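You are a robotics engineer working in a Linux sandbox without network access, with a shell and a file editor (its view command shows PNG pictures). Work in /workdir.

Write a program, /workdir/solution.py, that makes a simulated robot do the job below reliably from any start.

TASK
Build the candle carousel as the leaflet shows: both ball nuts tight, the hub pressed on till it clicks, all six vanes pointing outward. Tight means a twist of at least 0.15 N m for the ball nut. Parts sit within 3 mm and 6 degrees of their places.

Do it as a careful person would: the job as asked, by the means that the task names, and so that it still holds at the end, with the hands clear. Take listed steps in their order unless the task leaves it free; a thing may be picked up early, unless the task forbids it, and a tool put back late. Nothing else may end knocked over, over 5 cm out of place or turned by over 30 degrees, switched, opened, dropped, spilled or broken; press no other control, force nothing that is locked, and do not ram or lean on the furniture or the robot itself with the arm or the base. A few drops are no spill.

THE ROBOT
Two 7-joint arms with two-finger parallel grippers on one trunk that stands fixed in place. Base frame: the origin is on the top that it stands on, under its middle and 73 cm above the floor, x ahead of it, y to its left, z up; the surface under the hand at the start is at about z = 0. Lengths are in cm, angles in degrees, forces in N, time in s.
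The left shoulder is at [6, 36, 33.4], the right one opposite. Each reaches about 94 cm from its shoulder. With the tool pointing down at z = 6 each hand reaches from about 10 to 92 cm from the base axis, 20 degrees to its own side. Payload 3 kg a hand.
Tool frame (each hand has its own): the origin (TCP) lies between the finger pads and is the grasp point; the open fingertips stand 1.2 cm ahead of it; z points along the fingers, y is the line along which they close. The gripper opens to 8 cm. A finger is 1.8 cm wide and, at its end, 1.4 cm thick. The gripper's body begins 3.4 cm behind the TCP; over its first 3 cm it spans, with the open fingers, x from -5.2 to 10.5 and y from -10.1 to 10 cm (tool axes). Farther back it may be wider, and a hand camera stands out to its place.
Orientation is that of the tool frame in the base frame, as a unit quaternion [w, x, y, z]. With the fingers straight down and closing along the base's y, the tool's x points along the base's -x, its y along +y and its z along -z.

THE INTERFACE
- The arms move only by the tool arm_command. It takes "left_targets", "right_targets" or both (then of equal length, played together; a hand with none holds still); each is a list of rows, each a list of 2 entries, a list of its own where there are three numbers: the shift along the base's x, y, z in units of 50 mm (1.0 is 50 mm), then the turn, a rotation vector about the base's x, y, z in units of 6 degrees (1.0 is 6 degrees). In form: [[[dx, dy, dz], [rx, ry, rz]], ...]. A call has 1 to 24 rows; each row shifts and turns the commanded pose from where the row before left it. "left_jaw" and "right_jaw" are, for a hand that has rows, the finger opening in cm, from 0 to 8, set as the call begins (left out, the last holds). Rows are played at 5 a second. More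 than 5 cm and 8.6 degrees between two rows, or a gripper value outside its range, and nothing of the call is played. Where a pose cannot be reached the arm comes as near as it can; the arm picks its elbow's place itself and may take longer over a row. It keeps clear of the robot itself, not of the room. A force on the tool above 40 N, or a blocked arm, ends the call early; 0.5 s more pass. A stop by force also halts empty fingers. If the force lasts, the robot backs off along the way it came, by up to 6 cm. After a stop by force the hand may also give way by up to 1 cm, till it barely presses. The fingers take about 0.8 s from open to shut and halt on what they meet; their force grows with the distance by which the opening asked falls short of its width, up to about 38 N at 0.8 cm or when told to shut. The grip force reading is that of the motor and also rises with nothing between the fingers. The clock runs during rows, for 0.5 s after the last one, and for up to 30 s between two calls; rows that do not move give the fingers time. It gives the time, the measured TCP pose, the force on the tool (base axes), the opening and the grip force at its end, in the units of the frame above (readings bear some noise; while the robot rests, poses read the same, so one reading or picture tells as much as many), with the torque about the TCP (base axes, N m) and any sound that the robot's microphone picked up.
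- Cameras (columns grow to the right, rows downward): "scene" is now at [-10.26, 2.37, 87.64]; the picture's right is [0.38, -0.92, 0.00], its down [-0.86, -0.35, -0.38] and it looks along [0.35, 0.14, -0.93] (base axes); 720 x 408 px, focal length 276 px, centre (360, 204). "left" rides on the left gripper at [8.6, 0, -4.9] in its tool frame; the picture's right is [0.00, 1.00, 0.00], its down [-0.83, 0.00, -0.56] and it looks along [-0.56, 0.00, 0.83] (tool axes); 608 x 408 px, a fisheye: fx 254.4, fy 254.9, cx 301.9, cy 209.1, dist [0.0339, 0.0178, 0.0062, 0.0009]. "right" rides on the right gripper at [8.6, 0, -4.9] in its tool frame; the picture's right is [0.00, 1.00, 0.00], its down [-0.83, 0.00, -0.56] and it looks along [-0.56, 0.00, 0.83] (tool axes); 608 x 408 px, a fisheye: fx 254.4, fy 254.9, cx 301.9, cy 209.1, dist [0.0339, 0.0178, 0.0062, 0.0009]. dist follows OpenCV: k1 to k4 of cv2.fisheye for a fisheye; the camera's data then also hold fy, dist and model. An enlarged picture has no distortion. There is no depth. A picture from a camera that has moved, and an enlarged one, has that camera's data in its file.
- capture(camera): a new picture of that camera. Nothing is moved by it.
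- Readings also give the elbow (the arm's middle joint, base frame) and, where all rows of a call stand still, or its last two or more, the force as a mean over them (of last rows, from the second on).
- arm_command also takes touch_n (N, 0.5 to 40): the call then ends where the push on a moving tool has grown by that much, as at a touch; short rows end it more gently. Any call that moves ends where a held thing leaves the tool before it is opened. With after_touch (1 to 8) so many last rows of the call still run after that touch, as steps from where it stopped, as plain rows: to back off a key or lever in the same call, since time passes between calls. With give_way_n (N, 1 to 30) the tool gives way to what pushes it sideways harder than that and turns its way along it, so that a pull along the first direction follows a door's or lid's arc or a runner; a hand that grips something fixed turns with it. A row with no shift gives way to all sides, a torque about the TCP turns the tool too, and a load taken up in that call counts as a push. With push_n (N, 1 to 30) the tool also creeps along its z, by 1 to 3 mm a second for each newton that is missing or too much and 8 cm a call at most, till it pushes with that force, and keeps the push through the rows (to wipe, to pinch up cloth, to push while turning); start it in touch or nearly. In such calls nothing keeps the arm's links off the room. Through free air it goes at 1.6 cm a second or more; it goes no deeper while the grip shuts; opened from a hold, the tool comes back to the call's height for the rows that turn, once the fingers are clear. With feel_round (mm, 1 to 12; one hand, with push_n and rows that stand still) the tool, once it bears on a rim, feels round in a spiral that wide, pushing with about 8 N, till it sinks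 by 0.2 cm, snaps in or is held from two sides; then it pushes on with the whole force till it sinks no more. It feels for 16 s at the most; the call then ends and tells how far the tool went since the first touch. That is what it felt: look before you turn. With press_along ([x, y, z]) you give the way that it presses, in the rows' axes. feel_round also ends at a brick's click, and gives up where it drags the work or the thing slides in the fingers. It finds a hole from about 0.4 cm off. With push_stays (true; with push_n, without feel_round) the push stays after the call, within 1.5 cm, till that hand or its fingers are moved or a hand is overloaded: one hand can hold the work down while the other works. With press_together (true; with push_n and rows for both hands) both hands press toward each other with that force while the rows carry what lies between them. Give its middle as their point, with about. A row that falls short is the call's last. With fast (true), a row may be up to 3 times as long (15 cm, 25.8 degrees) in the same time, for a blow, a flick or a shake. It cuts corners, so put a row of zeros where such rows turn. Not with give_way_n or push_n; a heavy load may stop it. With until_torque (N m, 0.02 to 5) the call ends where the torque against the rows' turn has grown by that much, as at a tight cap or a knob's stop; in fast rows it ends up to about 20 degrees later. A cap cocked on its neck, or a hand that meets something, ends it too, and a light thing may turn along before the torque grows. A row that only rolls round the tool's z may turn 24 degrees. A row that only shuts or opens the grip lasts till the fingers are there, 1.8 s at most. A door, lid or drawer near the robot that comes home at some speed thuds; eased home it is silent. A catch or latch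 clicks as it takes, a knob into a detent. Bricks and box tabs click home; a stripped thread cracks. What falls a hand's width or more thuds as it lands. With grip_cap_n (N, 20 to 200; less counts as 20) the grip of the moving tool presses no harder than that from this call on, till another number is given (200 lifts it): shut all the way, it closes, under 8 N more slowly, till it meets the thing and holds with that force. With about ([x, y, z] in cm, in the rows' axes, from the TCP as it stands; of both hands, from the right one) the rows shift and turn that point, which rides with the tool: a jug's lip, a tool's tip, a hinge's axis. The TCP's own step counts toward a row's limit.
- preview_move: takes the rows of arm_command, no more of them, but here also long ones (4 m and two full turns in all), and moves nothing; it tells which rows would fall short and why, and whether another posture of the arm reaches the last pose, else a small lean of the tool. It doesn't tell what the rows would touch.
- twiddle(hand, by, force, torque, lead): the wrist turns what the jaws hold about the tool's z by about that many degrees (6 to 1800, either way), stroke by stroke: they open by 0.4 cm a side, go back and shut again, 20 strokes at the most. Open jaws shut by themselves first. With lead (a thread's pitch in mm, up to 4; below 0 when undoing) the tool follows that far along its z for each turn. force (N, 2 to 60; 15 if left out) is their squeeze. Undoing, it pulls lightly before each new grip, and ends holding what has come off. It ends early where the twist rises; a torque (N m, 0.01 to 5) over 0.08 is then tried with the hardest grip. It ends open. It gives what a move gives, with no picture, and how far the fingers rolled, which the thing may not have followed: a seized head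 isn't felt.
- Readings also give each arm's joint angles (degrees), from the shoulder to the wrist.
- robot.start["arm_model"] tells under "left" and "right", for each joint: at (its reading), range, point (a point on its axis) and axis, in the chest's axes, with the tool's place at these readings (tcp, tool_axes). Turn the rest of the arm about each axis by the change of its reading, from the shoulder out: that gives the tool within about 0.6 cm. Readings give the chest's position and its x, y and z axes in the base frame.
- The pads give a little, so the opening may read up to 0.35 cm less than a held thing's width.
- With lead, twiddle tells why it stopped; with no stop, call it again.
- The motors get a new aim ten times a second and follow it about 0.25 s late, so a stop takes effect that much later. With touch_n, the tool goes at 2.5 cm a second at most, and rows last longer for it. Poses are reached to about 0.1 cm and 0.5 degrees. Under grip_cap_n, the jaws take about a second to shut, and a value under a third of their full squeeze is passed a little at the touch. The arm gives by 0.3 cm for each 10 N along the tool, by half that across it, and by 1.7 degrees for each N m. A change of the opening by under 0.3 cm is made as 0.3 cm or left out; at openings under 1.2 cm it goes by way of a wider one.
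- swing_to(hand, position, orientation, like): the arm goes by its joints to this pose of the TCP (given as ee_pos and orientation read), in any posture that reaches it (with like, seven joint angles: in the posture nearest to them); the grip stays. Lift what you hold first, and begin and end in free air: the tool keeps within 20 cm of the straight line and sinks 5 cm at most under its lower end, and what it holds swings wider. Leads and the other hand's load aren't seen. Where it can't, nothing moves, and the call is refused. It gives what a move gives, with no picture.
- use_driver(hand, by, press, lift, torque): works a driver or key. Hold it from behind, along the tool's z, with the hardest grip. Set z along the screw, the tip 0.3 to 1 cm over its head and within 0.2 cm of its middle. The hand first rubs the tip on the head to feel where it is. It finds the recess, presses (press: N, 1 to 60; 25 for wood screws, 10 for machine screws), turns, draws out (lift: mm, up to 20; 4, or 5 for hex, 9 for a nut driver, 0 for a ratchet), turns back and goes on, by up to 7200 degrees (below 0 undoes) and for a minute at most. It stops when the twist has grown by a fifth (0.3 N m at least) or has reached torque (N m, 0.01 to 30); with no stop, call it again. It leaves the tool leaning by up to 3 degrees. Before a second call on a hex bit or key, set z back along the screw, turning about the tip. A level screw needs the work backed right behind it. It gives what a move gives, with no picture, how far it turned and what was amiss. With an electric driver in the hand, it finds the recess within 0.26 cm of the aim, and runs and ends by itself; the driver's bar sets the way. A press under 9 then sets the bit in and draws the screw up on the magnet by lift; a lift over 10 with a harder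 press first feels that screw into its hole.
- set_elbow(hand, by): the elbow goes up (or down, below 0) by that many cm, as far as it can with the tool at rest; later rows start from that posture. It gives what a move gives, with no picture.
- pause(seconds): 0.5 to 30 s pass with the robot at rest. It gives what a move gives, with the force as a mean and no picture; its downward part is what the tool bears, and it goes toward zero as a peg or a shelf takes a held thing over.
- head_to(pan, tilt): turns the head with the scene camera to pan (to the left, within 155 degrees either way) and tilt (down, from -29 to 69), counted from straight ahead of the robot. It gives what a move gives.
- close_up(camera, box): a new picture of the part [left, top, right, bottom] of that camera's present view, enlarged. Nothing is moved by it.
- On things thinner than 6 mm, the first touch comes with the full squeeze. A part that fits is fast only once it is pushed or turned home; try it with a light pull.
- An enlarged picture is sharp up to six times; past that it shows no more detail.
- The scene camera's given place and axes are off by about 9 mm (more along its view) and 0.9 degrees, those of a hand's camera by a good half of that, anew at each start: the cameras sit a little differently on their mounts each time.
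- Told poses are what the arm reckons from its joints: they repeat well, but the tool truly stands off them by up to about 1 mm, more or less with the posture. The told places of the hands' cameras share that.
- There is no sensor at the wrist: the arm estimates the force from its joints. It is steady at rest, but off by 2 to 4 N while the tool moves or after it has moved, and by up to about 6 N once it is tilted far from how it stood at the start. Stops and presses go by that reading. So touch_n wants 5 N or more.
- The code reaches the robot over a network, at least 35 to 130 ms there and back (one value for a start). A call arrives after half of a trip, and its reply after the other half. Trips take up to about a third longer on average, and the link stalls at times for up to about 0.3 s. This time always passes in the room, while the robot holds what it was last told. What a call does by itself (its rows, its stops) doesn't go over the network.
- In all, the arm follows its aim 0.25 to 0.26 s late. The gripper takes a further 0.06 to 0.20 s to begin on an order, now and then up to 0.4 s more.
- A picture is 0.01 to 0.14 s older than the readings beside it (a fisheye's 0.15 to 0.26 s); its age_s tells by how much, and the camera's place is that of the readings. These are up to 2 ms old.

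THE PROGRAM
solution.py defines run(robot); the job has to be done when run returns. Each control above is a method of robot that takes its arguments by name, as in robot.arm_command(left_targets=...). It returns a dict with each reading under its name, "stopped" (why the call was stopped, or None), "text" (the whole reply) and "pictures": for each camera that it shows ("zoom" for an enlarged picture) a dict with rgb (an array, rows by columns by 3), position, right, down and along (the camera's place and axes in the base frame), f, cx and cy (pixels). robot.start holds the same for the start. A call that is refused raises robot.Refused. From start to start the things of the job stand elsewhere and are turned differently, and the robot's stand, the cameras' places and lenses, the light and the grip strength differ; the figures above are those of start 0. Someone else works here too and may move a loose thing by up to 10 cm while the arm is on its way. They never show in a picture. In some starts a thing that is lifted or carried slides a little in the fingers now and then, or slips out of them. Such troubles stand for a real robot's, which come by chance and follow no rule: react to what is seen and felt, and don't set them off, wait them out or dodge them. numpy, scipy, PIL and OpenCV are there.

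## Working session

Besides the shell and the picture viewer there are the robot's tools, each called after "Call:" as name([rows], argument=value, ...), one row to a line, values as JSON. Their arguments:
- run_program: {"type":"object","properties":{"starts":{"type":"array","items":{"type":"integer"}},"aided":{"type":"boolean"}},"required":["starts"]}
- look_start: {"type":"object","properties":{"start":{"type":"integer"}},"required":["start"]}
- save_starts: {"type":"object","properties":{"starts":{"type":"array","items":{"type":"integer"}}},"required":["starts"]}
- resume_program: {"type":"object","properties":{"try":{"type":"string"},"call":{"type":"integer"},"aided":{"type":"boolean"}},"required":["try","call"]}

Start 0 reads:
t: 0.0
left_ee_pos: [48.15, 46.88, 26.66]
left_orientation: [0.0, -0.003, 1.0, -0.001]
left_wrist_force: [0.0, 0.0, 0.0]
left_wrist_torque: [0.0, 0.0, 0.0]
left_finger_gap: 8.0
left_grip_force: 0.0
left_joint angles: [-16.2, -14.3, 1.7, 144.8, 0.7, 49.5, -14.7]
left_elbow: [6.3, 35.8, 66.1]
right_ee_pos: [56.75, 4.73, 26.63]
right_orientation: [0.0, 0.0, 1.0, 0.0]
right_wrist_force: [0.0, 0.0, 0.0]
right_wrist_torque: [0.0, 0.0, 0.0]
right_finger_gap: 8.0
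right_grip_force: 0.1
right_joint angles: [34.6, 21.2, 4.7, 99.7, -2.0, 59.3, 40.0]
right_elbow: [21.29, -24.6, 59.91]
chest position: [0.01, 0.0, 33.4]
chest axes: [[1.0, -0.0002, 0.0], [0.0002, 1.0, 0.0], [0.0, 0.0, 1.0]]
head pan, tilt: [22.4, 67.7]
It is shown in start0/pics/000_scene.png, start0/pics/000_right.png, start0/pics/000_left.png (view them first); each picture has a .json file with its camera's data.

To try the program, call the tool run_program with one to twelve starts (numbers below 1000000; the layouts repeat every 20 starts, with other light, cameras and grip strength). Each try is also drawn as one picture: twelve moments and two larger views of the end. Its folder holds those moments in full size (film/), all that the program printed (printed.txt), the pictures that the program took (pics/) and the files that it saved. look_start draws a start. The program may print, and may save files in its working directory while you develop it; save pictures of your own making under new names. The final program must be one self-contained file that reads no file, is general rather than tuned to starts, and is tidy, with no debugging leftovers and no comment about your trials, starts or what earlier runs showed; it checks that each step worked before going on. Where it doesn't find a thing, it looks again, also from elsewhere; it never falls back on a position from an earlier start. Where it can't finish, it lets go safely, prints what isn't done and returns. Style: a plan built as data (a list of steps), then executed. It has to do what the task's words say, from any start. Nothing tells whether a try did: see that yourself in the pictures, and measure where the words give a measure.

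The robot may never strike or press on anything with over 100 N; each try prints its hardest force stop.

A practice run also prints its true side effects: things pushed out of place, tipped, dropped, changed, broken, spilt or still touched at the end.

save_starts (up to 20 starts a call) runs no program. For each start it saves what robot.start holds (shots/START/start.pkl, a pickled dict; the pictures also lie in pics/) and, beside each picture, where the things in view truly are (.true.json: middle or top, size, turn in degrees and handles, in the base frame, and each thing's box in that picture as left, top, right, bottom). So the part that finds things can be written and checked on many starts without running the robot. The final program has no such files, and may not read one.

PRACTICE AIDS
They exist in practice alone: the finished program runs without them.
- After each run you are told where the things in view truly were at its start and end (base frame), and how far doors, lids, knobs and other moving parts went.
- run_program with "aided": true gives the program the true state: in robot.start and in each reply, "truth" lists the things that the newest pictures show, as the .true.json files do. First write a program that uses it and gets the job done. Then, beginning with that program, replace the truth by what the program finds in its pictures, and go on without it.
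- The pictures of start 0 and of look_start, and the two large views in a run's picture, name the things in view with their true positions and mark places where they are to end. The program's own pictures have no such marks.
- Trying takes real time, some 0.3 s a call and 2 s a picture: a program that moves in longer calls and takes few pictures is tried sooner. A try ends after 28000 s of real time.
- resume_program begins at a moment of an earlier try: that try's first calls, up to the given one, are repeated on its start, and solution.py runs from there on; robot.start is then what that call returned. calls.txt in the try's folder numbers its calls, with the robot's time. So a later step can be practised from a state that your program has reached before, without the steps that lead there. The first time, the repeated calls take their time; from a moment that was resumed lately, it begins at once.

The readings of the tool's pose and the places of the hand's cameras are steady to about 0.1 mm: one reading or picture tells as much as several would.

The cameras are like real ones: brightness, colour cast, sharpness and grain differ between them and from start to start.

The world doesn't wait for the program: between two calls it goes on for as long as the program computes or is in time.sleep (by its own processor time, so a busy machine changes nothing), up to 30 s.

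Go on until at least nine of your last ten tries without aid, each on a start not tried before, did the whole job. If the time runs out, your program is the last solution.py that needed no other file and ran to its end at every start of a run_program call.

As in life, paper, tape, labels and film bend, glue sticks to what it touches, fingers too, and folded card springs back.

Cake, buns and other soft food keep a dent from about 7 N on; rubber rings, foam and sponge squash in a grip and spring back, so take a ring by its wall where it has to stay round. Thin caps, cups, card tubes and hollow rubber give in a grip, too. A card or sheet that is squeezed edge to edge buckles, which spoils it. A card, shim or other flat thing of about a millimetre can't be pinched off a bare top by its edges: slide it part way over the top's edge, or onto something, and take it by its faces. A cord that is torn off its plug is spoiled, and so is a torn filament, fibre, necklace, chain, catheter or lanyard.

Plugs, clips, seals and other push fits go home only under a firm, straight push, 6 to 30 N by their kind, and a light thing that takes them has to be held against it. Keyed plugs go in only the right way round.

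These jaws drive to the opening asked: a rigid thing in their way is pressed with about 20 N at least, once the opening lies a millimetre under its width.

```bash
cd /workdir; ls -laR . | head -50; for f in start0/pics/*.json; do echo $f; cat $f; echo; done; nproc; free -g; python3 -c "import cv2, scipy, numpy; print(cv2.__version__, scipy.__version__, numpy.__version__)"
```

```text
.:
total 16
drwxr-xr-x  4 agent agent 4096 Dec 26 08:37 .
drwxr-xr-x 22 root  root  4096 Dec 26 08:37 ..
drwxr-xr-x  2 agent agent 4096 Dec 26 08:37 pics
drwxr-xr-x  3 agent agent 4096 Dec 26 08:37 start0

./pics:
total 8
drwxr-xr-x 2 agent agent 4096 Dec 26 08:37 .
drwxr-xr-x 4 agent agent 4096 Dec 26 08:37 ..

./start0:
total 12
drwxr-xr-x 3 agent agent 4096 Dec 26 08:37 .
drwxr-xr-x 4 agent agent 4096 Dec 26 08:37 ..
drwxr-xr-x 2 agent agent 4096 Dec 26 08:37 pics

./start0/pics:
total 1088
drwxr-xr-x 2 agent agent   4096 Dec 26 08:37 .
drwxr-xr-x 3 agent agent   4096 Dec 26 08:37 ..
-rw-r--r-- 1 agent agent    267 Jan  1  1970 000_left.json
-rw-r--r-- 1 agent agent 322597 Jan  1  1970 000_left.png
-rw-r--r-- 1 agent agent    267 Jan  1  1970 000_right.json
-rw-r--r-- 1 agent agent 336660 Jan  1  1970 000_right.png
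-rw-r--r-- 1 agent agent    195 Jan  1  1970 000_scene.json
-rw-r--r-- 1 agent agent 426614 Jan  1  1970 000_scene.png
start0/pics/000_left.json
{"position": [39.48, 46.85, 31.5], "right": [-0.0041, 1.0, -0.0015], "down": [0.8278, 0.0042, 0.5609], "along": [0.5609, 0.0009, -0.8278], "f": 254.4, "cx": 301.9, "cy": 209.1, "fy": 254.9, "dist": [0.0339, 0.0178, 0.0062, 0.0009], "model": "fisheye", "age_s": 0.204}
start0/pics/000_right.json
{"position": [48.22, 4.73, 31.54], "right": [0.0013, 1.0, 0.0002], "down": [0.8277, -0.0012, 0.5612], "along": [0.5612, -0.0006, -0.8277], "f": 254.4, "cx": 301.9, "cy": 209.1, "fy": 254.9, "dist": [0.0339, 0.0178, 0.0062, 0.0009], "model": "fisheye", "age_s": 0.214}
start0/pics/000_scene.json
{"position": [-10.26, 2.37, 87.64], "right": [0.3808, -0.9247, 0.0], "down": [-0.8556, -0.3523, -0.3793], "along": [0.3507, 0.1444, -0.9253], "f": 276.4, "cx": 360.0, "cy": 204.0, "age_s": 0.037}
2
               total        used        free      shared  buff/cache   available
Mem:               3           0           3           0           0           3
Swap:              0           0           0
4.12.0 1.16.1 2.3.5
```

View /workdir/start0/pics/000_scene.png

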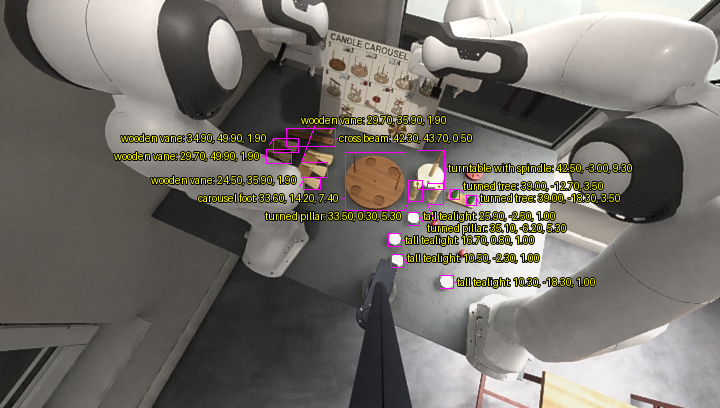

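View /workdir/start0/pics/000_right.png

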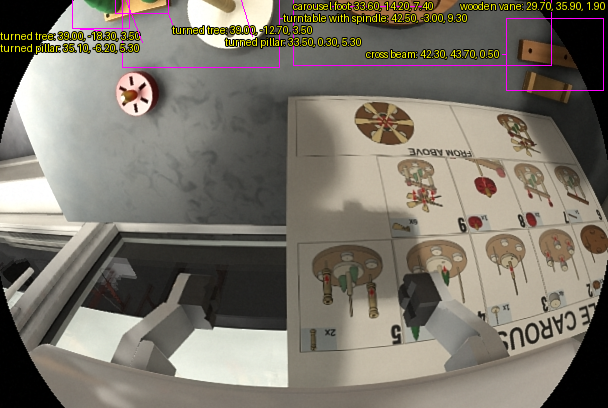

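View /workdir/start0/pics/000_left.png

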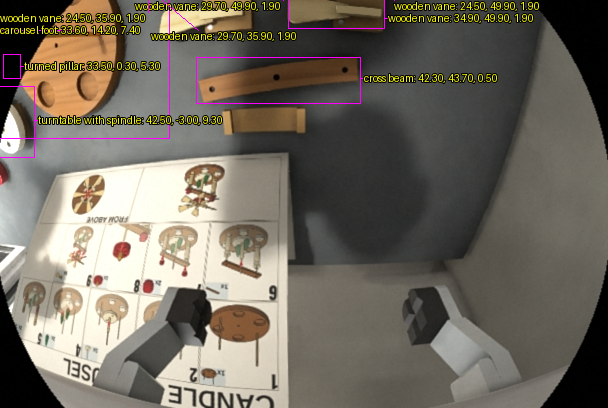

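Call:
save_starts(starts=[0,1,2,3,4,5,6,7,8,9,10,11,12,13,14,15,16,17,18,19])

```text
shots/0: start.pkl, pics/000_scene.true.json, pics/000_right.true.json, pics/000_left.true.json
shots/1: start.pkl, pics/000_scene.true.json, pics/000_right.true.json, pics/000_left.true.json
shots/2: start.pkl, pics/000_scene.true.json, pics/000_right.true.json, pics/000_left.true.json
shots/3: start.pkl, pics/000_scene.true.json, pics/000_right.true.json, pics/000_left.true.json
shots/4: start.pkl, pics/000_scene.true.json, pics/000_right.true.json, pics/000_left.true.json
shots/5: start.pkl, pics/000_scene.true.json, pics/000_right.true.json, pics/000_left.true.json
shots/6: start.pkl, pics/000_scene.true.json, pics/000_right.true.json, pics/000_left.true.json
shots/7: start.pkl, pics/000_scene.true.json, pics/000_right.true.json, pics/000_left.true.json
shots/8: start.pkl, pics/000_scene.true.json, pics/000_right.true.json, pics/000_left.true.json
shots/9: start.pkl, pics/000_scene.true.json, pics/000_right.true.json, pics/000_left.true.json
shots/10: start.pkl, pics/000_scene.true.json, pics/000_right.true.json, pics/000_left.true.json
shots/11: start.pkl, pics/000_scene.true.json, pics/000_right.true.json, pics/000_left.true.json
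shots/12: start.pkl, pics/000_scene.true.json, pics/000_right.true.json, pics/000_left.true.json
shots/13: start.pkl, pics/000_scene.true.json, pics/000_right.true.json, pics/000_left.true.json
shots/14: start.pkl, pics/000_scene.true.json, pics/000_right.true.json, pics/000_left.true.json
shots/15: start.pkl, pics/000_scene.true.json, pics/000_right.true.json, pics/000_left.true.json
shots/16: start.pkl, pics/000_scene.true.json, pics/000_right.true.json, pics/000_left.true.json
shots/17: start.pkl, pics/000_scene.true.json, pics/000_right.true.json, pics/000_left.true.json
shots/18: start.pkl, pics/000_scene.true.json, pics/000_right.true.json, pics/000_left.true.json
shots/19: start.pkl, pics/000_scene.true.json, pics/000_right.true.json, pics/000_left.true.json
```

```bash
cd /workdir; ls shots/0 shots/0/pics; cat shots/0/pics/000_scene.true.json; echo; python3 -c "
import pickle
d=pickle.load(open('shots/0/start.pkl','rb'))
for k,v in d.items():
    if k=='pictures':
        for c,p in v.items(): print(c,{kk:(vv if kk!='rgb' else vv.shape) for kk,vv in p.items()})
    else: print(k, v)
"
```

```text
shots/0:
pics
start.pkl

shots/0/pics:
000_left.json
000_left.png
000_left.true.json
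000_right.json
000_right.png
000_right.true.json
000_scene.json
000_scene.png
000_scene.true.json
{"time_s": 0.0, "things": [{"name": "carousel foot", "centre": [33.6, 14.2, 7.4], "size": [20.5, 20.5, 14.7], "yaw": -93.0, "tilt": 0, "foot_top_z": [0.0, 14.7], "box": [345, 152, 405, 210]}, {"name": "tall tealight", "centre": [16.7, 0.8, 1.0], "size": [3.8, 3.8, 1.9], "yaw": -102.0, "tilt": 0, "foot_top_z": [0.0, 1.9], "box": [388, 233, 401, 246]}, {"name": "tall tealight", "centre": [25.9, -2.5, 1.0], "size": [3.8, 3.8, 1.9], "yaw": -90.0, "tilt": 0, "foot_top_z": [0.0, 1.9], "box": [407, 212, 419, 225]}, {"name": "tall tealight", "centre": [10.5, -2.3, 1.0], "size": [3.8, 3.8, 1.9], "yaw": -79.0, "tilt": 0, "foot_top_z": [0.0, 1.9], "box": [391, 254, 403, 267]}, {"name": "tall tealight", "centre": [10.3, -18.3, 1.0], "size": [3.8, 3.8, 1.9], "yaw": -78.0, "tilt": 0, "foot_top_z": [0.0, 1.9], "box": [439, 275, 453, 288]}, {"name": "turntable with spindle", "centre": [42.5, -3.0, 9.3], "size": [9.0, 9.0, 18.0], "yaw": -90.0, "tilt": 0, "foot_top_z": [0.3, 18.3], "box": [417, 150, 444, 189]}, {"name": "turned tree", "centre": [39.0, -12.7, 3.5], "size": [2.5, 2.5, 6.2], "yaw": -90.0, "tilt": 0, "foot_top_z": [0.4, 6.6], "box": [450, 189, 459, 199]}, {"name": "turned pillar", "centre": [33.5, 0.3, 5.3], "size": [2.5, 2.5, 10.5], "yaw": -96.0, "tilt": 0, "foot_top_z": [0.0, 10.5], "box": [408, 180, 422, 201]}, {"name": "turned tree", "centre": [39.0, -18.3, 3.5], "size": [2.5, 2.5, 6.2], "yaw": -90.0, "tilt": 0, "foot_top_z": [0.4, 6.6], "box": [466, 195, 476, 205]}, {"name": "turned pillar", "centre": [35.1, -6.2, 5.3], "size": [2.5, 2.5, 10.5], "yaw": -86.0, "tilt": 0, "foot_top_z": [0.0, 10.5], "box": [427, 183, 443, 204]}, {"name": "cross beam", "centre": [42.3, 43.7, 0.5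], "size": [18.6, 2.8, 1.0], "yaw": -83.0, "tilt": 0, "foot_top_z": [0.0, 1.0], "box": [286, 128, 335, 146]}, {"name": "wooden vane", "centre": [24.5, 49.9, 1.9], "size": [9.4, 3.2, 3.1], "yaw": -90.0, "tilt": 0, "foot_top_z": [0.4, 3.5]}, {"name": "wooden vane", "centre": [29.7, 49.9, 1.9], "size": [9.4, 3.2, 3.1], "yaw": -90.0, "tilt": 0, "foot_top_z": [0.4, 3.5], "box": [266, 149, 291, 163]}, {"name": "wooden vane", "centre": [34.9, 49.9, 1.9], "size": [9.4, 3.2, 3.1], "yaw": -90.0, "tilt": 0, "foot_top_z": [0.4, 3.5], "box": [273, 138, 298, 152]}, {"name": "wooden vane", "centre": [24.5, 35.9, 1.9], "size": [9.4, 3.2, 3.1], "yaw": -90.0, "tilt": 0, "foot_top_z": [0.4, 3.5], "box": [303, 177, 320, 189]}, {"name": "wooden vane", "centre": [29.7, 35.9, 1.9], "size": [9.4, 3.2, 3.1], "yaw": -90.0, "tilt": 0, "foot_top_z": [0.4, 3.5], "box": [301, 162, 327, 177]}]}
stopped None
text t: 0.0
left_ee_pos: [48.15, 46.88, 26.66]
left_orientation: [0.0, -0.003, 1.0, -0.001]
left_wrist_force: [0.0, 0.0, 0.0]
left_wrist_torque: [0.0, 0.0, 0.0]
left_finger_gap: 8.0
left_grip_force: 0.0
left_joint angles: [-16.2, -14.3, 1.7, 144.8, 0.7, 49.5, -14.7]
left_elbow: [6.3, 35.8, 66.1]
right_ee_pos: [56.75, 4.73, 26.63]
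right_orientation: [0.0, 0.0, 1.0, 0.0]
right_wrist_force: [0.0, 0.0, 0.0]
right_wrist_torque: [0.0, 0.0, 0.0]
right_finger_gap: 8.0
right_grip_force: 0.1
right_joint angles: [34.6, 21.2, 4.7, 99.7, -2.0, 59.3, 40.0]
right_elbow: [21.29, -24.6, 59.91]
chest position: [0.01, 0.0, 33.4]
chest axes: [[1.0, -0.0002, 0.0], [0.0002, 1.0, 0.0], [0.0, 0.0, 1.0]]
head pan, tilt: [22.4, 67.7]
t 0.0
left_ee_pos [48.15, 46.88, 26.66]
left_orientation [0.0, -0.003, 1.0, -0.001]
left_wrist_force [0.0, 0.0, 0.0]
left_wrist_torque [0.0, 0.0, 0.0]
left_finger_gap 8.0
left_grip_force 0.0
left_joint angles [-16.2, -14.3, 1.7, 144.8, 0.7, 49.5, -14.7]
left_elbow [6.3, 35.8, 66.1]
right_ee_pos [56.75, 4.73, 26.63]
right_orientation [0.0, 0.0, 1.0, 0.0]
right_wrist_force [0.0, 0.0, 0.0]
right_wrist_torque [0.0, 0.0, 0.0]
right_finger_gap 8.0
right_grip_force 0.1
right_joint angles [34.6, 21.2, 4.7, 99.7, -2.0, 59.3, 40.0]
right_elbow [21.29, -24.6, 59.91]
chest position [0.01, 0.0, 33.4]
chest axes [[1.0, -0.0002, 0.0], [0.0002, 1.0, 0.0], [0.0, 0.0, 1.0]]
head pan, tilt [22.4, 67.7]
scene {'position': array([-10.26,   2.37,  87.64]), 'right': array([ 0.3808, -0.9247,  0.    ]), 'down': array([-0.8556, -0.3523, -0.3793]), 'along': array([ 0.3507,  0.1444, -0.9253]), 'f': 276.4, 'cx': 360.0, 'cy': 204.0, 'age_s': 0.037, 'rgb': (408, 720, 3)}
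right {'position': array([48.22,  4.73, 31.54]), 'right': array([1.3e-03, 1.0e+00, 2.0e-04]), 'down': array([ 0.8277, -0.0012,  0.5612]), 'along': array([ 5.612e-01, -6.000e-04, -8.277e-01]), 'f': 254.4, 'cx': 301.9, 'cy': 209.1, 'fy': 254.9, 'dist': array([0.0339, 0.0178, 0.0062, 0.0009]), 'model': 'fisheye', 'age_s': 0.214, 'rgb': (408, 608, 3)}
left {'position': array([39.48, 46.85, 31.5 ]), 'right': array([-0.0041,  1.    , -0.0015]), 'down': array([0.8278, 0.0042, 0.5609]), 'along': array([ 0.5609,  0.0009, -0.8278]), 'f': 254.4, 'cx': 301.9, 'cy': 209.1, 'fy': 254.9, 'dist': array([0.0339, 0.0178, 0.0062, 0.0009]), 'model': 'fisheye', 'age_s': 0.204, 'rgb': (408, 608, 3)}
arm_model {'left': {'at': [-16.23, -14.3, 1.7, 144.85, 0.67, 49.47, -14.73], 'range': [[-164.0, 164.0], [-99.0, 99.0], [-164.0, 164.0], [6.0, 174.0], [-164.0, 164.0], [-33.0, 179.0], [-209.0, 119.0]], 'point': [[6.0, 36.0, 0.0], [6.0, 36.0, 0.0], [-1.5, 33.82, 30.62], [6.25, 35.82, 32.66], [39.64, 44.64, 13.96], [39.64, 44.64, 13.96], [48.14, 46.9, 3.26]], 'axis': [[0.0, 0.0, -1.0], [-0.2794, 0.9602, 0.0], [0.2372, 0.069, -0.969], [-0.2517, 0.9678, 0.0073], [-0.7342, -0.1958, 0.6501], [-0.2591, 0.9659, -0.0016], [0.0, 0.0016, 1.0]], 'slides': [False, False, False, False, False, False, False], 'tcp': [48.14, 46.89, -6.74], 'tool_axes': [[-1.0, -0.005, 0.0], [-0.005, 1.0, -0.0016], [0.0, -0.0016, -1.0]]}, 'right': {'at': [34.61, 21.18, 4.69, 99.65, -1.98, 59.25, 40.02], 'range': [[-164.0, 164.0], [-99.0, 99.0], [-164.0, 164.0], [6.0, 174.0], [-164.0, 164.0], [-33.0, 179.0], [-209.0, 119.0]], 'point': [[6.0, -36.0, 0.0], [6.0, -36.0, 0.0], [15.4, -29.52, 29.47], [21.32, -24.61, 26.5], [50.02, -0.91, 13.95], [50.02, -0.91, 13.95], [56.77, 4.74, 3.25]], 'axis': [[0.0, 0.0, 1.0], [-0.5679, 0.8231, 0.0],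 [0.2973, 0.2052, 0.9325], [-0.6287, 0.7771, 0.0295], [0.6585, 0.5522, -0.5113], [-0.6427, 0.7662, -0.0002], [0.0001, -0.0002, -1.0]], 'slides': [False, False, False, False, False, False, False], 'tcp': [56.77, 4.74, -6.75], 'tool_axes': [[-1.0, 0.0005, -0.0001], [0.0005, 1.0, -0.0002], [0.0001, -0.0002, -1.0]]}}
```

View /workdir/shots/0/pics/000_scene.png

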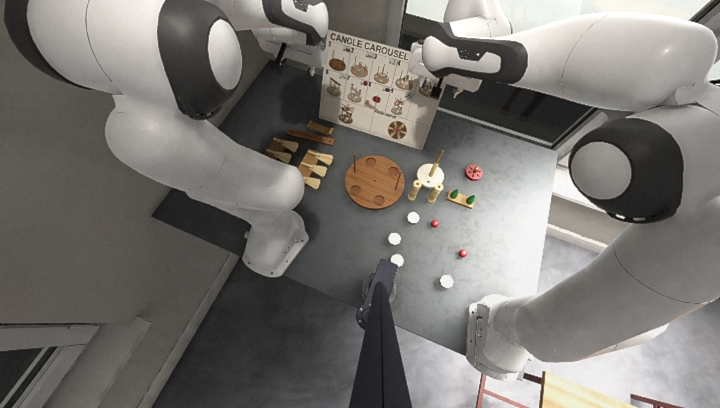

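```bash
cd /workdir; python3 -c "
import json,pickle
for s in range(20):
    seen={}
    for c in ['scene','left','right']:
        for t in json.load(open(f'shots/{s}/pics/000_{c}.true.json'))['things']:
            seen[(t['name'],tuple(t['centre']))]=t
    d=pickle.load(open(f'shots/{s}/start.pkl','rb'))
    print('==',s,d['left_ee_pos'],d['right_ee_pos'],d['head pan, tilt'],d['pictures']['scene']['position'],d['chest position'])
    print('  '+'; '.join(f\"{k[0].split()[-1]} {k[1][0]},{k[1][1]} y{t['yaw']:.0f}\" for k,t in sorted(seen.items())))
"
python3 -c "
from PIL import Image
for k in range(4):
    im=Image.new('RGB',(1440,408*3))
    for i in range(6):
        s=k*6+i
        if s<20: im.paste(Image.open(f'/workdir/shots/{s}/pics/000_scene.png'),((i%2)*720,(i//2)*408))
    im.save(f'/tmp/m{k}.png')
"
```

```text
== 0 [48.15, 46.88, 26.66] [56.75, 4.73, 26.63] [22.4, 67.7] [-10.26   2.37  87.64] [0.01, 0.0, 33.4]
  foot 33.6,14.2 y-93; beam 42.3,43.7 y-83; tealight 10.3,-18.3 y-78; tealight 10.5,-2.3 y-79; tealight 16.7,0.8 y-102; tealight 25.9,-2.5 y-90; pillar 33.5,0.3 y-96; pillar 35.1,-6.2 y-86; tree 39.0,-18.3 y-90; tree 39.0,-12.7 y-90; spindle 42.5,-3.0 y-90; vane 24.5,35.9 y-90; vane 24.5,49.9 y-90; vane 29.7,35.9 y-90; vane 29.7,49.9 y-90; vane 34.9,49.9 y-90
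== 1 [44.18, 33.46, 34.82] [54.69, -16.24, 34.2] [2.4, 61.4] [-8.89  0.31 88.37] [0.01, -0.01, 33.41]
  foot 33.8,7.9 y-90; beam 43.4,36.3 y-70; tealight 12.3,-15.3 y-89; tealight 22.5,-18.0 y-129; tealight 23.4,-10.8 y-93; tealight 32.9,-6.7 y-74; pillar 20.3,-4.5 y-81; pillar 32.5,-14.0 y-58; tree 39.0,-28.3 y-90; tree 39.0,-22.7 y-90; spindle 42.5,-13.0 y-90; vane 24.5,25.9 y-90; vane 24.5,39.9 y-90; vane 29.7,25.9 y-90; vane 29.7,39.9 y-90; vane 34.9,39.9 y-90
== 2 [51.64, 34.2, 30.02] [64.22, -18.51, 25.27] [15.9, 67.7] [-10.01   1.7   87.64] [0.0, -0.01, 33.4]
  foot 28.0,7.2 y-88; beam 46.6,22.9 y-78; tealight 10.7,-18.7 y-78; tealight 17.7,-22.9 y-121; tealight 24.2,-9.2 y-64; tealight 24.5,-16.8 y-68; pillar 32.2,-12.6 y-125; pillar 44.6,-4.8 y-117; tree 39.0,-28.3 y-90; tree 39.0,-22.7 y-90; spindle 42.5,-13.0 y-90; vane 24.5,25.9 y-90; vane 24.5,39.9 y-90; vane 29.7,25.9 y-90; vane 29.7,39.9 y-90; vane 34.9,39.9 y-90
== 3 [47.78, 25.29, 28.27] [62.32, -22.51, 32.43] [8.6, 64.5] [-9.4  1.  88. ] [-0.01, -0.01, 33.4]
  foot 31.6,5.5 y-97; beam 42.0,30.3 y-82; tealight 15.1,-13.7 y-111; tealight 17.4,-22.4 y-119; tealight 21.9,-10.1 y-84; tealight 22.1,-30.4 y-79; pillar 28.9,-15.9 y-77; pillar 33.6,-10.8 y-100; tree 39.0,-28.3 y-90; tree 39.0,-22.7 y-90; spindle 42.5,-13.0 y-90; vane 24.5,25.9 y-90; vane 24.5,39.9 y-90; vane 29.7,25.9 y-90; vane 29.7,39.9 y-90; vane 34.9,39.9 y-90
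== 4 [53.81, 25.87, 27.28] [54.88, -14.19, 34.14] [5.2, 65.3] [-9.46  0.6  87.91] [0.0, -0.0, 33.41]
  foot 29.2,5.4 y-104; beam 43.2,31.5 y-106; tealight 10.1,-8.3 y-94; tealight 12.0,-18.5 y-65; tealight 22.5,-11.4 y-55; tealight 24.1,-33.6 y-84; pillar 29.5,-19.1 y-79; pillar 31.8,-11.3 y-81; tree 39.0,-28.3 y-90; tree 39.0,-22.7 y-90; spindle 42.5,-13.0 y-90; vane 24.5,25.9 y-90; vane 24.5,39.9 y-90; vane 29.7,25.9 y-90; vane 29.7,39.9 y-90; vane 34.9,39.9 y-90
== 5 [55.53, 37.83, 24.06] [65.89, -15.21, 31.9] [14.3, 65.9] [-9.73  1.6  87.83] [0.01, 0.01, 33.39]
  foot 29.8,5.8 y-83; beam 45.8,24.6 y-91; tealight 12.9,-7.3 y-109; tealight 16.5,-20.8 y-99; tealight 23.0,-19.8 y-69; tealight 25.6,-10.2 y-68; pillar 29.9,-19.3 y-114; pillar 30.9,-12.6 y-90; tree 39.0,-28.3 y-90; tree 39.0,-22.7 y-90; spindle 42.5,-13.0 y-90; vane 24.5,25.9 y-90; vane 24.5,39.9 y-90; vane 29.7,25.9 y-90; vane 29.7,39.9 y-90; vane 34.9,39.9 y-90
== 6 [36.41, 43.39, 30.34] [66.59, -5.58, 29.31] [16.2, 63.8] [-9.48  1.9  88.08] [-0.0, 0.01, 33.41]
  foot 34.2,16.8 y-105; beam 42.1,41.6 y-88; tealight 14.9,9.8 y-80; tealight 16.4,-4.7 y-90; tealight 17.1,-16.3 y-65; tealight 18.0,-23.2 y-104; pillar 28.6,-9.5 y-116; pillar 30.7,-2.1 y-84; tree 39.0,-18.3 y-90; tree 39.0,-12.7 y-90; spindle 42.5,-3.0 y-90; vane 24.5,35.9 y-90; vane 24.5,49.9 y-90; vane 29.7,35.9 y-90; vane 29.7,49.9 y-90; vane 34.9,49.9 y-90
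== 7 [48.91, 45.49, 31.33] [56.08, 0.32, 27.17] [7.7, 62.6] [-9.11  0.93 88.22] [-0.0, -0.01, 33.4]
  foot 29.6,14.1 y-93; beam 43.6,43.9 y-93; tealight 10.8,7.9 y-58; tealight 13.1,-6.0 y-89; tealight 15.7,-23.8 y-75; tealight 20.2,-5.3 y-83; pillar 28.5,-6.9 y-80; pillar 31.5,-0.3 y-80; tree 39.0,-18.3 y-90; tree 39.0,-12.7 y-90; spindle 42.5,-3.0 y-90; vane 24.5,35.9 y-90; vane 24.5,49.9 y-90; vane 29.7,35.9 y-90; vane 29.7,49.9 y-90; vane 34.9,49.9 y-90
== 8 [33.46, 41.08, 31.72] [55.6, 6.58, 32.77] [8.9, 61.8] [-9.03  1.1  88.32] [0.01, 0.01, 33.41]
  foot 34.4,18.0 y-86; beam 43.0,40.4 y-96; tealight 13.3,-4.6 y-71; tealight 14.3,-16.1 y-56; tealight 17.6,1.7 y-72; tealight 19.7,-8.6 y-84; pillar 29.6,-9.1 y-59; pillar 29.7,-0.4 y-63; tree 39.0,-18.3 y-90; tree 39.0,-12.7 y-90; spindle 42.5,-3.0 y-90; vane 24.5,35.9 y-90; vane 24.5,49.9 y-90; vane 29.7,35.9 y-90; vane 29.7,49.9 y-90; vane 34.9,49.9 y-90
== 9 [52.78, 28.37, 31.43] [54.51, -19.5, 29.18] [-1.2, 62.8] [-9.08 -0.13 88.2 ] [-0.01, -0.0, 33.39]
  foot 33.0,6.5 y-107; beam 44.4,37.1 y-79; tealight 13.4,-22.9 y-110; tealight 15.4,-8.5 y-78; tealight 25.6,-15.6 y-57; tealight 26.0,-28.9 y-78; pillar 31.6,-12.1 y-118; pillar 31.8,-17.0 y-93; tree 39.0,-28.3 y-90; tree 39.0,-22.7 y-90; spindle 42.5,-13.0 y-90; vane 24.5,25.9 y-90; vane 24.5,39.9 y-90; vane 29.7,25.9 y-90; vane 29.7,39.9 y-90; vane 34.9,39.9 y-90
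== 10 [47.54, 27.9, 30.08] [56.72, -24.11, 32.11] [11.0, 64.8] [-9.49  1.27 87.96] [-0.01, -0.01, 33.41]
  foot 30.9,6.0 y-78; beam 43.6,30.2 y-71; tealight 19.1,-18.6 y-74; tealight 19.4,-11.9 y-82; tealight 26.4,-18.1 y-87; tealight 32.6,-35.8 y-84; pillar 31.2,-9.7 y-76; pillar 31.6,-18.8 y-101; tree 39.0,-28.3 y-90; tree 39.0,-22.7 y-90; spindle 42.5,-13.0 y-90; vane 24.5,25.9 y-90; vane 24.5,39.9 y-90; vane 29.7,25.9 y-90; vane 29.7,39.9 y-90; vane 34.9,39.9 y-90
== 11 [48.36, 46.61, 29.71] [61.03, -1.49, 30.28] [10.3, 63.8] [-9.32  1.22 88.08] [-0.01, 0.01, 33.41]
  foot 36.4,16.1 y-88; beam 41.8,48.1 y-76; tealight 10.8,-17.2 y-110; tealight 13.8,3.7 y-67; tealight 16.3,-6.8 y-91; tealight 25.3,-12.6 y-68; pillar 21.5,6.9 y-84; pillar 31.5,-9.7 y-76; tree 39.0,-18.3 y-90; tree 39.0,-12.7 y-90; spindle 42.5,-3.0 y-90; vane 24.5,35.9 y-90; vane 24.5,49.9 y-90; vane 29.7,35.9 y-90; vane 29.7,49.9 y-90; vane 34.9,49.9 y-90
== 12 [36.6, 43.58, 27.87] [58.39, 2.97, 25.42] [13.1, 65.2] [-9.59  1.48 87.92] [-0.01, -0.01, 33.41]
  foot 33.0,16.7 y-79; beam 46.3,42.2 y-85; tealight 11.5,-22.0 y-69; tealight 12.1,-6.0 y-77; tealight 14.5,1.1 y-87; tealight 20.6,-4.2 y-81; pillar 29.1,-1.2 y-77; pillar 34.7,-5.6 y-78; tree 39.0,-18.3 y-90; tree 39.0,-12.7 y-90; spindle 42.5,-3.0 y-90; vane 24.5,35.9 y-90; vane 24.5,49.9 y-90; vane 29.7,35.9 y-90; vane 29.7,49.9 y-90; vane 34.9,49.9 y-90
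== 13 [50.02, 32.49, 34.84] [61.63, -17.18, 28.66] [-0.6, 61.1] [-8.85e+00 -8.00e-02  8.84e+01] [0.0, 0.01, 33.4]
  foot 36.7,7.6 y-94; beam 42.4,39.2 y-98; tealight 17.7,-23.9 y-89; tealight 23.8,-11.5 y-111; tealight 34.2,-16.7 y-101; tealight 37.5,-36.4 y-72; pillar 18.7,-5.7 y-90; pillar 29.3,-11.1 y-91; tree 39.0,-28.3 y-90; tree 39.0,-22.7 y-90; spindle 42.5,-13.0 y-90; vane 24.5,25.9 y-90; vane 24.5,39.9 y-90; vane 29.7,25.9 y-90; vane 29.7,39.9 y-90; vane 34.9,39.9 y-90
== 14 [48.82, 46.18, 28.25] [48.58, -0.15, 28.47] [20.0, 65.5] [-9.86  2.24 87.89] [-0.0, 0.0, 33.4]
  foot 34.9,14.1 y-93; beam 42.4,43.7 y-93; tealight 12.1,6.0 y-77; tealight 18.8,-22.6 y-110; tealight 19.9,0.5 y-57; tealight 21.8,-10.1 y-94; pillar 28.5,-8.1 y-105; pillar 29.5,-2.0 y-81; tree 39.0,-18.3 y-90; tree 39.0,-12.7 y-90; spindle 42.5,-3.0 y-90; vane 24.5,35.9 y-90; vane 24.5,49.9 y-90; vane 29.7,35.9 y-90; vane 29.7,49.9 y-90; vane 34.9,49.9 y-90
== 15 [57.78, 24.53, 32.5] [61.32, -18.64, 32.0] [-3.7, 62.7] [-9.07 -0.45 88.22] [-0.01, 0.01, 33.39]
  foot 31.1,5.3 y-102; beam 43.0,33.7 y-92; tealight 15.2,-9.1 y-82; tealight 19.0,-24.8 y-64; tealight 25.7,-18.2 y-97; tealight 30.9,-36.7 y-122; pillar 28.5,-11.6 y-85; pillar 34.4,-10.9 y-82; tree 39.0,-28.3 y-90; tree 39.0,-22.7 y-90; spindle 42.5,-13.0 y-90; vane 24.5,25.9 y-90; vane 24.5,39.9 y-90; vane 29.7,25.9 y-90; vane 29.7,39.9 y-90; vane 34.9,39.9 y-90
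== 16 [47.58, 33.11, 33.79] [63.26, -16.87, 25.48] [-4.9, 62.7] [-9.09 -0.59 88.21] [-0.01, 0.0, 33.39]
  foot 28.7,6.2 y-95; beam 44.4,25.3 y-102; tealight 17.0,-25.8 y-55; tealight 18.2,-11.1 y-114; tealight 25.2,-18.1 y-119; tealight 25.3,-25.8 y-92; pillar 31.0,-10.0 y-63; pillar 31.3,-17.7 y-112; tree 39.0,-28.3 y-90; tree 39.0,-22.7 y-90; spindle 42.5,-13.0 y-90; vane 24.5,25.9 y-90; vane 24.5,39.9 y-90; vane 29.7,25.9 y-90; vane 29.7,39.9 y-90; vane 34.9,39.9 y-90
== 17 [46.88, 21.47, 31.41] [60.01, -15.71, 29.86] [6.1, 64.2] [-9.32  0.71 88.03] [-0.01, 0.01, 33.4]
  foot 36.4,6.5 y-88; beam 44.7,36.9 y-108; tealight 16.1,-18.9 y-55; tealight 16.5,-10.8 y-68; tealight 22.9,-10.4 y-105; tealight 35.1,-37.0 y-90; pillar 28.5,-10.4 y-75; pillar 30.1,-19.7 y-73; tree 39.0,-28.3 y-90; tree 39.0,-22.7 y-90; spindle 42.5,-13.0 y-90; vane 24.5,25.9 y-90; vane 24.5,39.9 y-90; vane 29.7,25.9 y-90; vane 29.7,39.9 y-90; vane 34.9,39.9 y-90
== 18 [47.71, 47.31, 28.39] [58.72, 3.4, 27.76] [16.2, 63.2] [-9.41  1.92 88.16] [-0.01, -0.0, 33.4]
  foot 33.3,13.9 y-90; beam 42.5,44.8 y-75; tealight 16.3,-20.8 y-118; tealight 17.8,3.2 y-52; tealight 20.9,-6.1 y-65; tealight 24.5,-13.8 y-113; pillar 29.4,-6.2 y-92; pillar 30.2,-1.7 y-80; tree 39.0,-18.3 y-90; tree 39.0,-12.7 y-90; spindle 42.5,-3.0 y-90; vane 24.5,35.9 y-90; vane 24.5,49.9 y-90; vane 29.7,35.9 y-90; vane 29.7,49.9 y-90; vane 34.9,49.9 y-90
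== 19 [58.74, 31.09, 29.29] [51.98, -17.4, 33.32] [14.2, 65.2] [-9.62  1.61 87.92] [-0.01, -0.01, 33.42]
  foot 36.8,5.1 y-99; beam 48.9,35.9 y-101; tealight 16.4,-21.9 y-52; tealight 19.6,-8.5 y-94; tealight 25.3,-16.5 y-79; tealight 25.5,-23.7 y-117; pillar 20.2,-2.6 y-99; pillar 32.1,-13.3 y-122; tree 39.0,-28.3 y-90; tree 39.0,-22.7 y-90; spindle 42.5,-13.0 y-90; vane 24.5,25.9 y-90; vane 24.5,39.9 y-90; vane 29.7,25.9 y-90; vane 29.7,39.9 y-90; vane 34.9,39.9 y-90
```

View /tmp/m0.png

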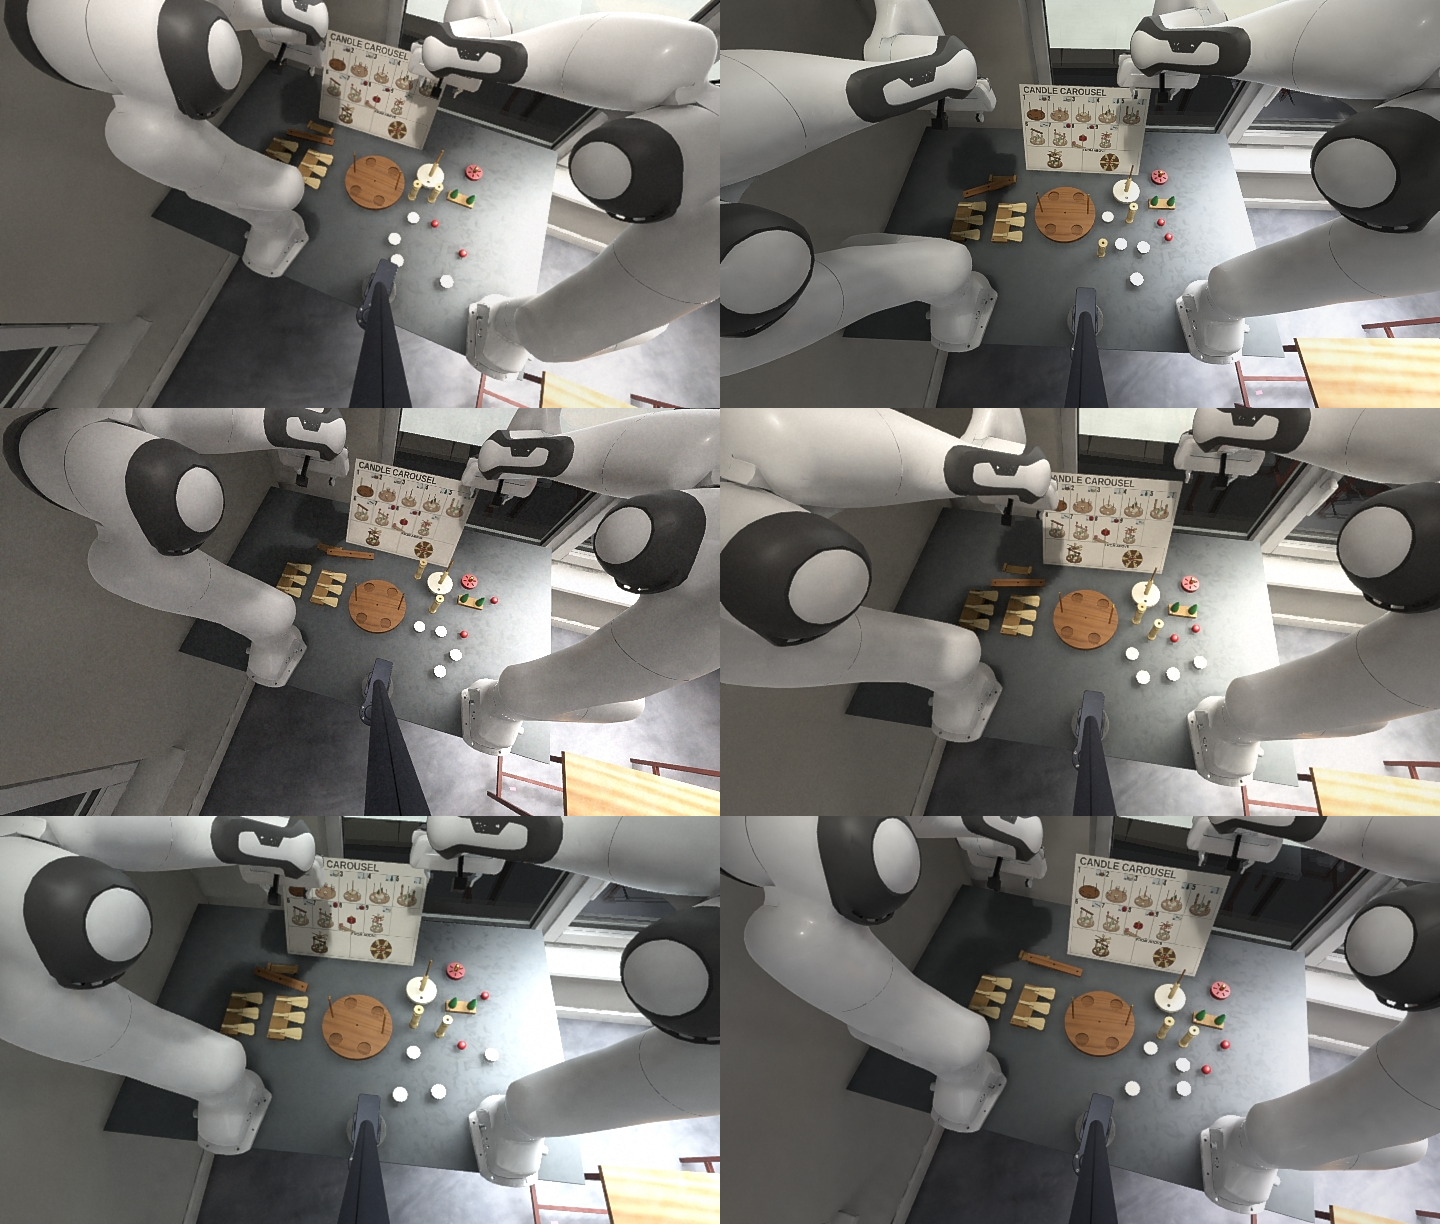

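```bash
cd /workdir; cat > solution.py <<'EOF'
def run(robot):
    print([m for m in dir(robot) if not m.startswith('_')])
    print(robot.start.get('truth'))
    r=robot.close_up(camera='scene', box=[295,80,435,180])
    print(r['text']); print({k:(v if k!='rgb' else v.shape) for k,v in r['pictures']['zoom'].items()})
    robot.close_up(camera='scene', box=[300,90,365,135])
    robot.close_up(camera='scene', box=[360,90,430,135])
    robot.close_up(camera='scene', box=[300,120,365,175])
    robot.close_up(camera='scene', box=[360,120,430,175])
    robot.close_up(camera='scene', box=[220,165,340,250])
    robot.close_up(camera='scene', box=[305,175,425,250])
    robot.close_up(camera='scene', box=[380,155,480,250])
EOF
```

```text
(no output)
```

Call:
run_program(starts=[1], aided=true)

```text
start 1: the program ran to its end; ended at 1 s after 8 calls; force stops 0; side effects: none; picture: runs/002_start1/film.png
truly, at the start (base frame, cm): carousel foot middle [33.8, 7.9, 7.4], turned -90.0 degrees; tall tealight middle [23.4, -10.8, 1.0], turned -93.0 degrees; tall tealight middle [32.9, -6.7, 1.0], turned -74.0 degrees; tall tealight middle [12.3, -15.3, 1.0], turned -89.0 degrees; tall tealight middle [22.5, -18.0, 1.0], turned -129.0 degrees; turntable with spindle middle [42.5, -13.0, 9.3], turned -90.0 degrees; turned tree middle [39.0, -22.7, 3.5], turned -90.0 degrees; turned pillar middle [20.3, -4.5, 5.3], turned -81.0 degrees; turned tree middle [39.0, -28.3, 3.5], turned -90.0 degrees; turned pillar middle [32.5, -14.0, 5.3], turned -58.0 degrees; cross beam middle [43.4, 36.3, 1.1], turned -70.0 degrees; wooden vane middle [24.5, 39.9, 1.9], turned -90.0 degrees; wooden vane middle [29.7, 39.9, 1.9], turned -90.0 degrees; wooden vane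 middle [34.9, 39.9, 1.9], turned -90.0 degrees; wooden vane middle [24.5, 25.9, 1.9], turned -90.0 degrees; wooden vane middle [29.7, 25.9, 1.9], turned -90.0 degrees
truly, at the end (base frame, cm): carousel foot middle [33.8, 7.9, 7.4], turned -90.0 degrees; tall tealight middle [23.4, -10.8, 1.0], turned -93.0 degrees; tall tealight middle [32.9, -6.7, 1.0], turned -74.0 degrees; tall tealight middle [12.3, -15.3, 1.0], turned -89.0 degrees; tall tealight middle [22.5, -18.0, 1.0], turned -129.0 degrees; turntable with spindle middle [42.5, -13.0, 9.3], turned -90.0 degrees; turned tree middle [39.0, -22.7, 3.5], turned -90.0 degrees; turned pillar middle [20.3, -4.5, 5.3], turned -81.0 degrees; turned tree middle [39.0, -28.3, 3.5], turned -90.0 degrees; turned pillar middle [32.5, -14.0, 5.3], turned -58.0 degrees; cross beam middle [43.4, 36.3, 1.1], turned -70.0 degrees; wooden vane middle [24.5, 39.9, 1.9], turned -90.0 degrees; wooden vane middle [29.7, 39.9, 1.9], turned -90.0 degrees; wooden vane middle [34.9, 39.9, 1.9], turned -90.0 degrees; wooden vane middle [24.5, 25.9, 1.9], turned -90.0 degrees; wooden vane middle [29.7, 25.9, 1.9], turned -90.0 degrees
['Refused', 'start']
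[{'name': 'carousel foot', 'centre': [33.8, 7.9, 7.4], 'size': [20.5, 20.5, 14.7], 'yaw': -90.0, 'tilt': 0, 'foot_top_z': [0.0, 14.7]}, {'name': 'tall tealight', 'centre': [23.4, -10.8, 1.0], 'size': [3.8, 3.8, 1.9], 'yaw': -93.0, 'tilt': 0, 'foot_top_z': [0.0, 1.9]}, {'name': 'tall tealight', 'centre': [32.9, -6.7, 1.0], 'size': [3.8, 3.8, 1.9], 'yaw': -74.0, 'tilt': 0, 'foot_top_z': [0.0, 1.9]}, {'name': 'tall tealight', 'centre': [12.3, -15.3, 1.0], 'size': [3.8, 3.8, 1.9], 'yaw': -89.0, 'tilt': 0, 'foot_top_z': [0.0, 1.9]}, {'name': 'tall tealight', 'centre': [22.5, -18.0, 1.0], 'size': [3.8, 3.8, 1.9], 'yaw': -129.0, 'tilt': 0, 'foot_top_z': [0.0, 1.9]}, {'name': 'turntable with spindle', 'centre': [42.5, -13.0, 9.3], 'size': [9.0, 9.0, 18.0], 'yaw': -90.0, 'tilt': 0, 'foot_top_z': [0.3, 18.3]}, {'name': 'turned tree', 'centre': [39.0, -22.7, 3.5], 'size': [2.5, 2.5, 6.2], 'yaw': -90.0, 'tilt': 0, 'foot_top_z': [0.4, 6.6]}, {'name': 'turned pillar', 'centre': [20.3, -4.5, 5.3], 'size': [2.5, 2.5, 10.5], 'yaw': -81.0, 'tilt': 0, 'foot_top_z': [0.0, 10.5]}, {'name': 'turned tree', 'centre': [39.0, -28.3, 3.5], 'size': [2.5, 2.5, 6.2], 'yaw': -90.0, 'tilt': 0, 'foot_top_z': [0.4, 6.6]}, {'name': 'turned pillar', 'centre': [32.5, -14.0, 5.3], 'size': [2.5, 2.5, 10.5], 'yaw': -58.0, 'tilt': 0, 'foot_top_z': [0.0, 10.5]}, {'name': 'cross beam', 'centre': [43.4, 36.3, 1.1], 'size': [18.6, 2.8, 1.0], 'yaw': -70.0, 'tilt': 4, 'foot_top_z': [0.0, 2.2]}, {'name': 'wooden vane', 'centre': [24.5, 39.9, 1.9], 'size': [9.4, 3.2, 3.1], 'yaw': -90.0, 'tilt': 0, 'foot_top_z': [0.4, 3.5]}, {'name': 'wooden vane', 'centre': [29.7, 39.9, 1.9], 'size': [9.4, 3.2, 3.1], 'yaw': -90.0, 'tilt': 0, 'foot_top_z': [0.4, 3.5]}, {'name': 'wooden vane', 'centre': [34.9, 39.9, 1.9], 'size': [9.4, 3.2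, 3.1], 'yaw': -90.0, 'tilt': 0, 'foot_top_z': [0.4, 3.5]}, {'name': 'wooden vane', 'centre': [24.5, 25.9, 1.9], 'size': [9.4, 3.2, 3.1], 'yaw': -90.0, 'tilt': 0, 'foot_top_z': [0.4, 3.5]}, {'name': 'wooden vane', 'centre': [29.7, 25.9, 1.9], 'size': [9.4, 3.2, 3.1], 'yaw': -90.0, 'tilt': 0, 'foot_top_z': [0.4, 3.5]}]
4.08 times; it has an f, cx and cy of its own
{'position': array([-8.89,  0.3 , 88.37]), 'right': array([ 0.0422, -0.9991,  0.    ]), 'down': array([-0.8772, -0.0371, -0.4787]), 'along': array([ 0.4783,  0.0202, -0.878 ]), 'f': 1141.5, 'cx': 339.6, 'cy': 505.9, 'age_s': 0.028, 'rgb': (408, 720, 3)}
```

```bash
cd /workdir; ls runs/* runs/002_start1/pics; cat runs/002_start1/calls.txt
```

```text
runs/002_start1:
calls.txt
film
film.png
pics
printed.txt
solution.py

runs/002_start1/pics:
000_left.json
000_left.png
000_right.json
000_right.png
000_scene.json
000_scene.png
001_zoom.json
001_zoom.png
002_zoom.json
002_zoom.png
003_zoom.json
003_zoom.png
004_zoom.json
004_zoom.png
005_zoom.json
005_zoom.png
006_zoom.json
006_zoom.png
007_zoom.json
007_zoom.png
008_zoom.json
008_zoom.png
1 0.1 s close_up
2 0.1 s close_up
3 0.2 s close_up
4 0.3 s close_up
5 0.4 s close_up
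6 0.4 s close_up
7 0.5 s close_up
8 0.6 s close_up
```

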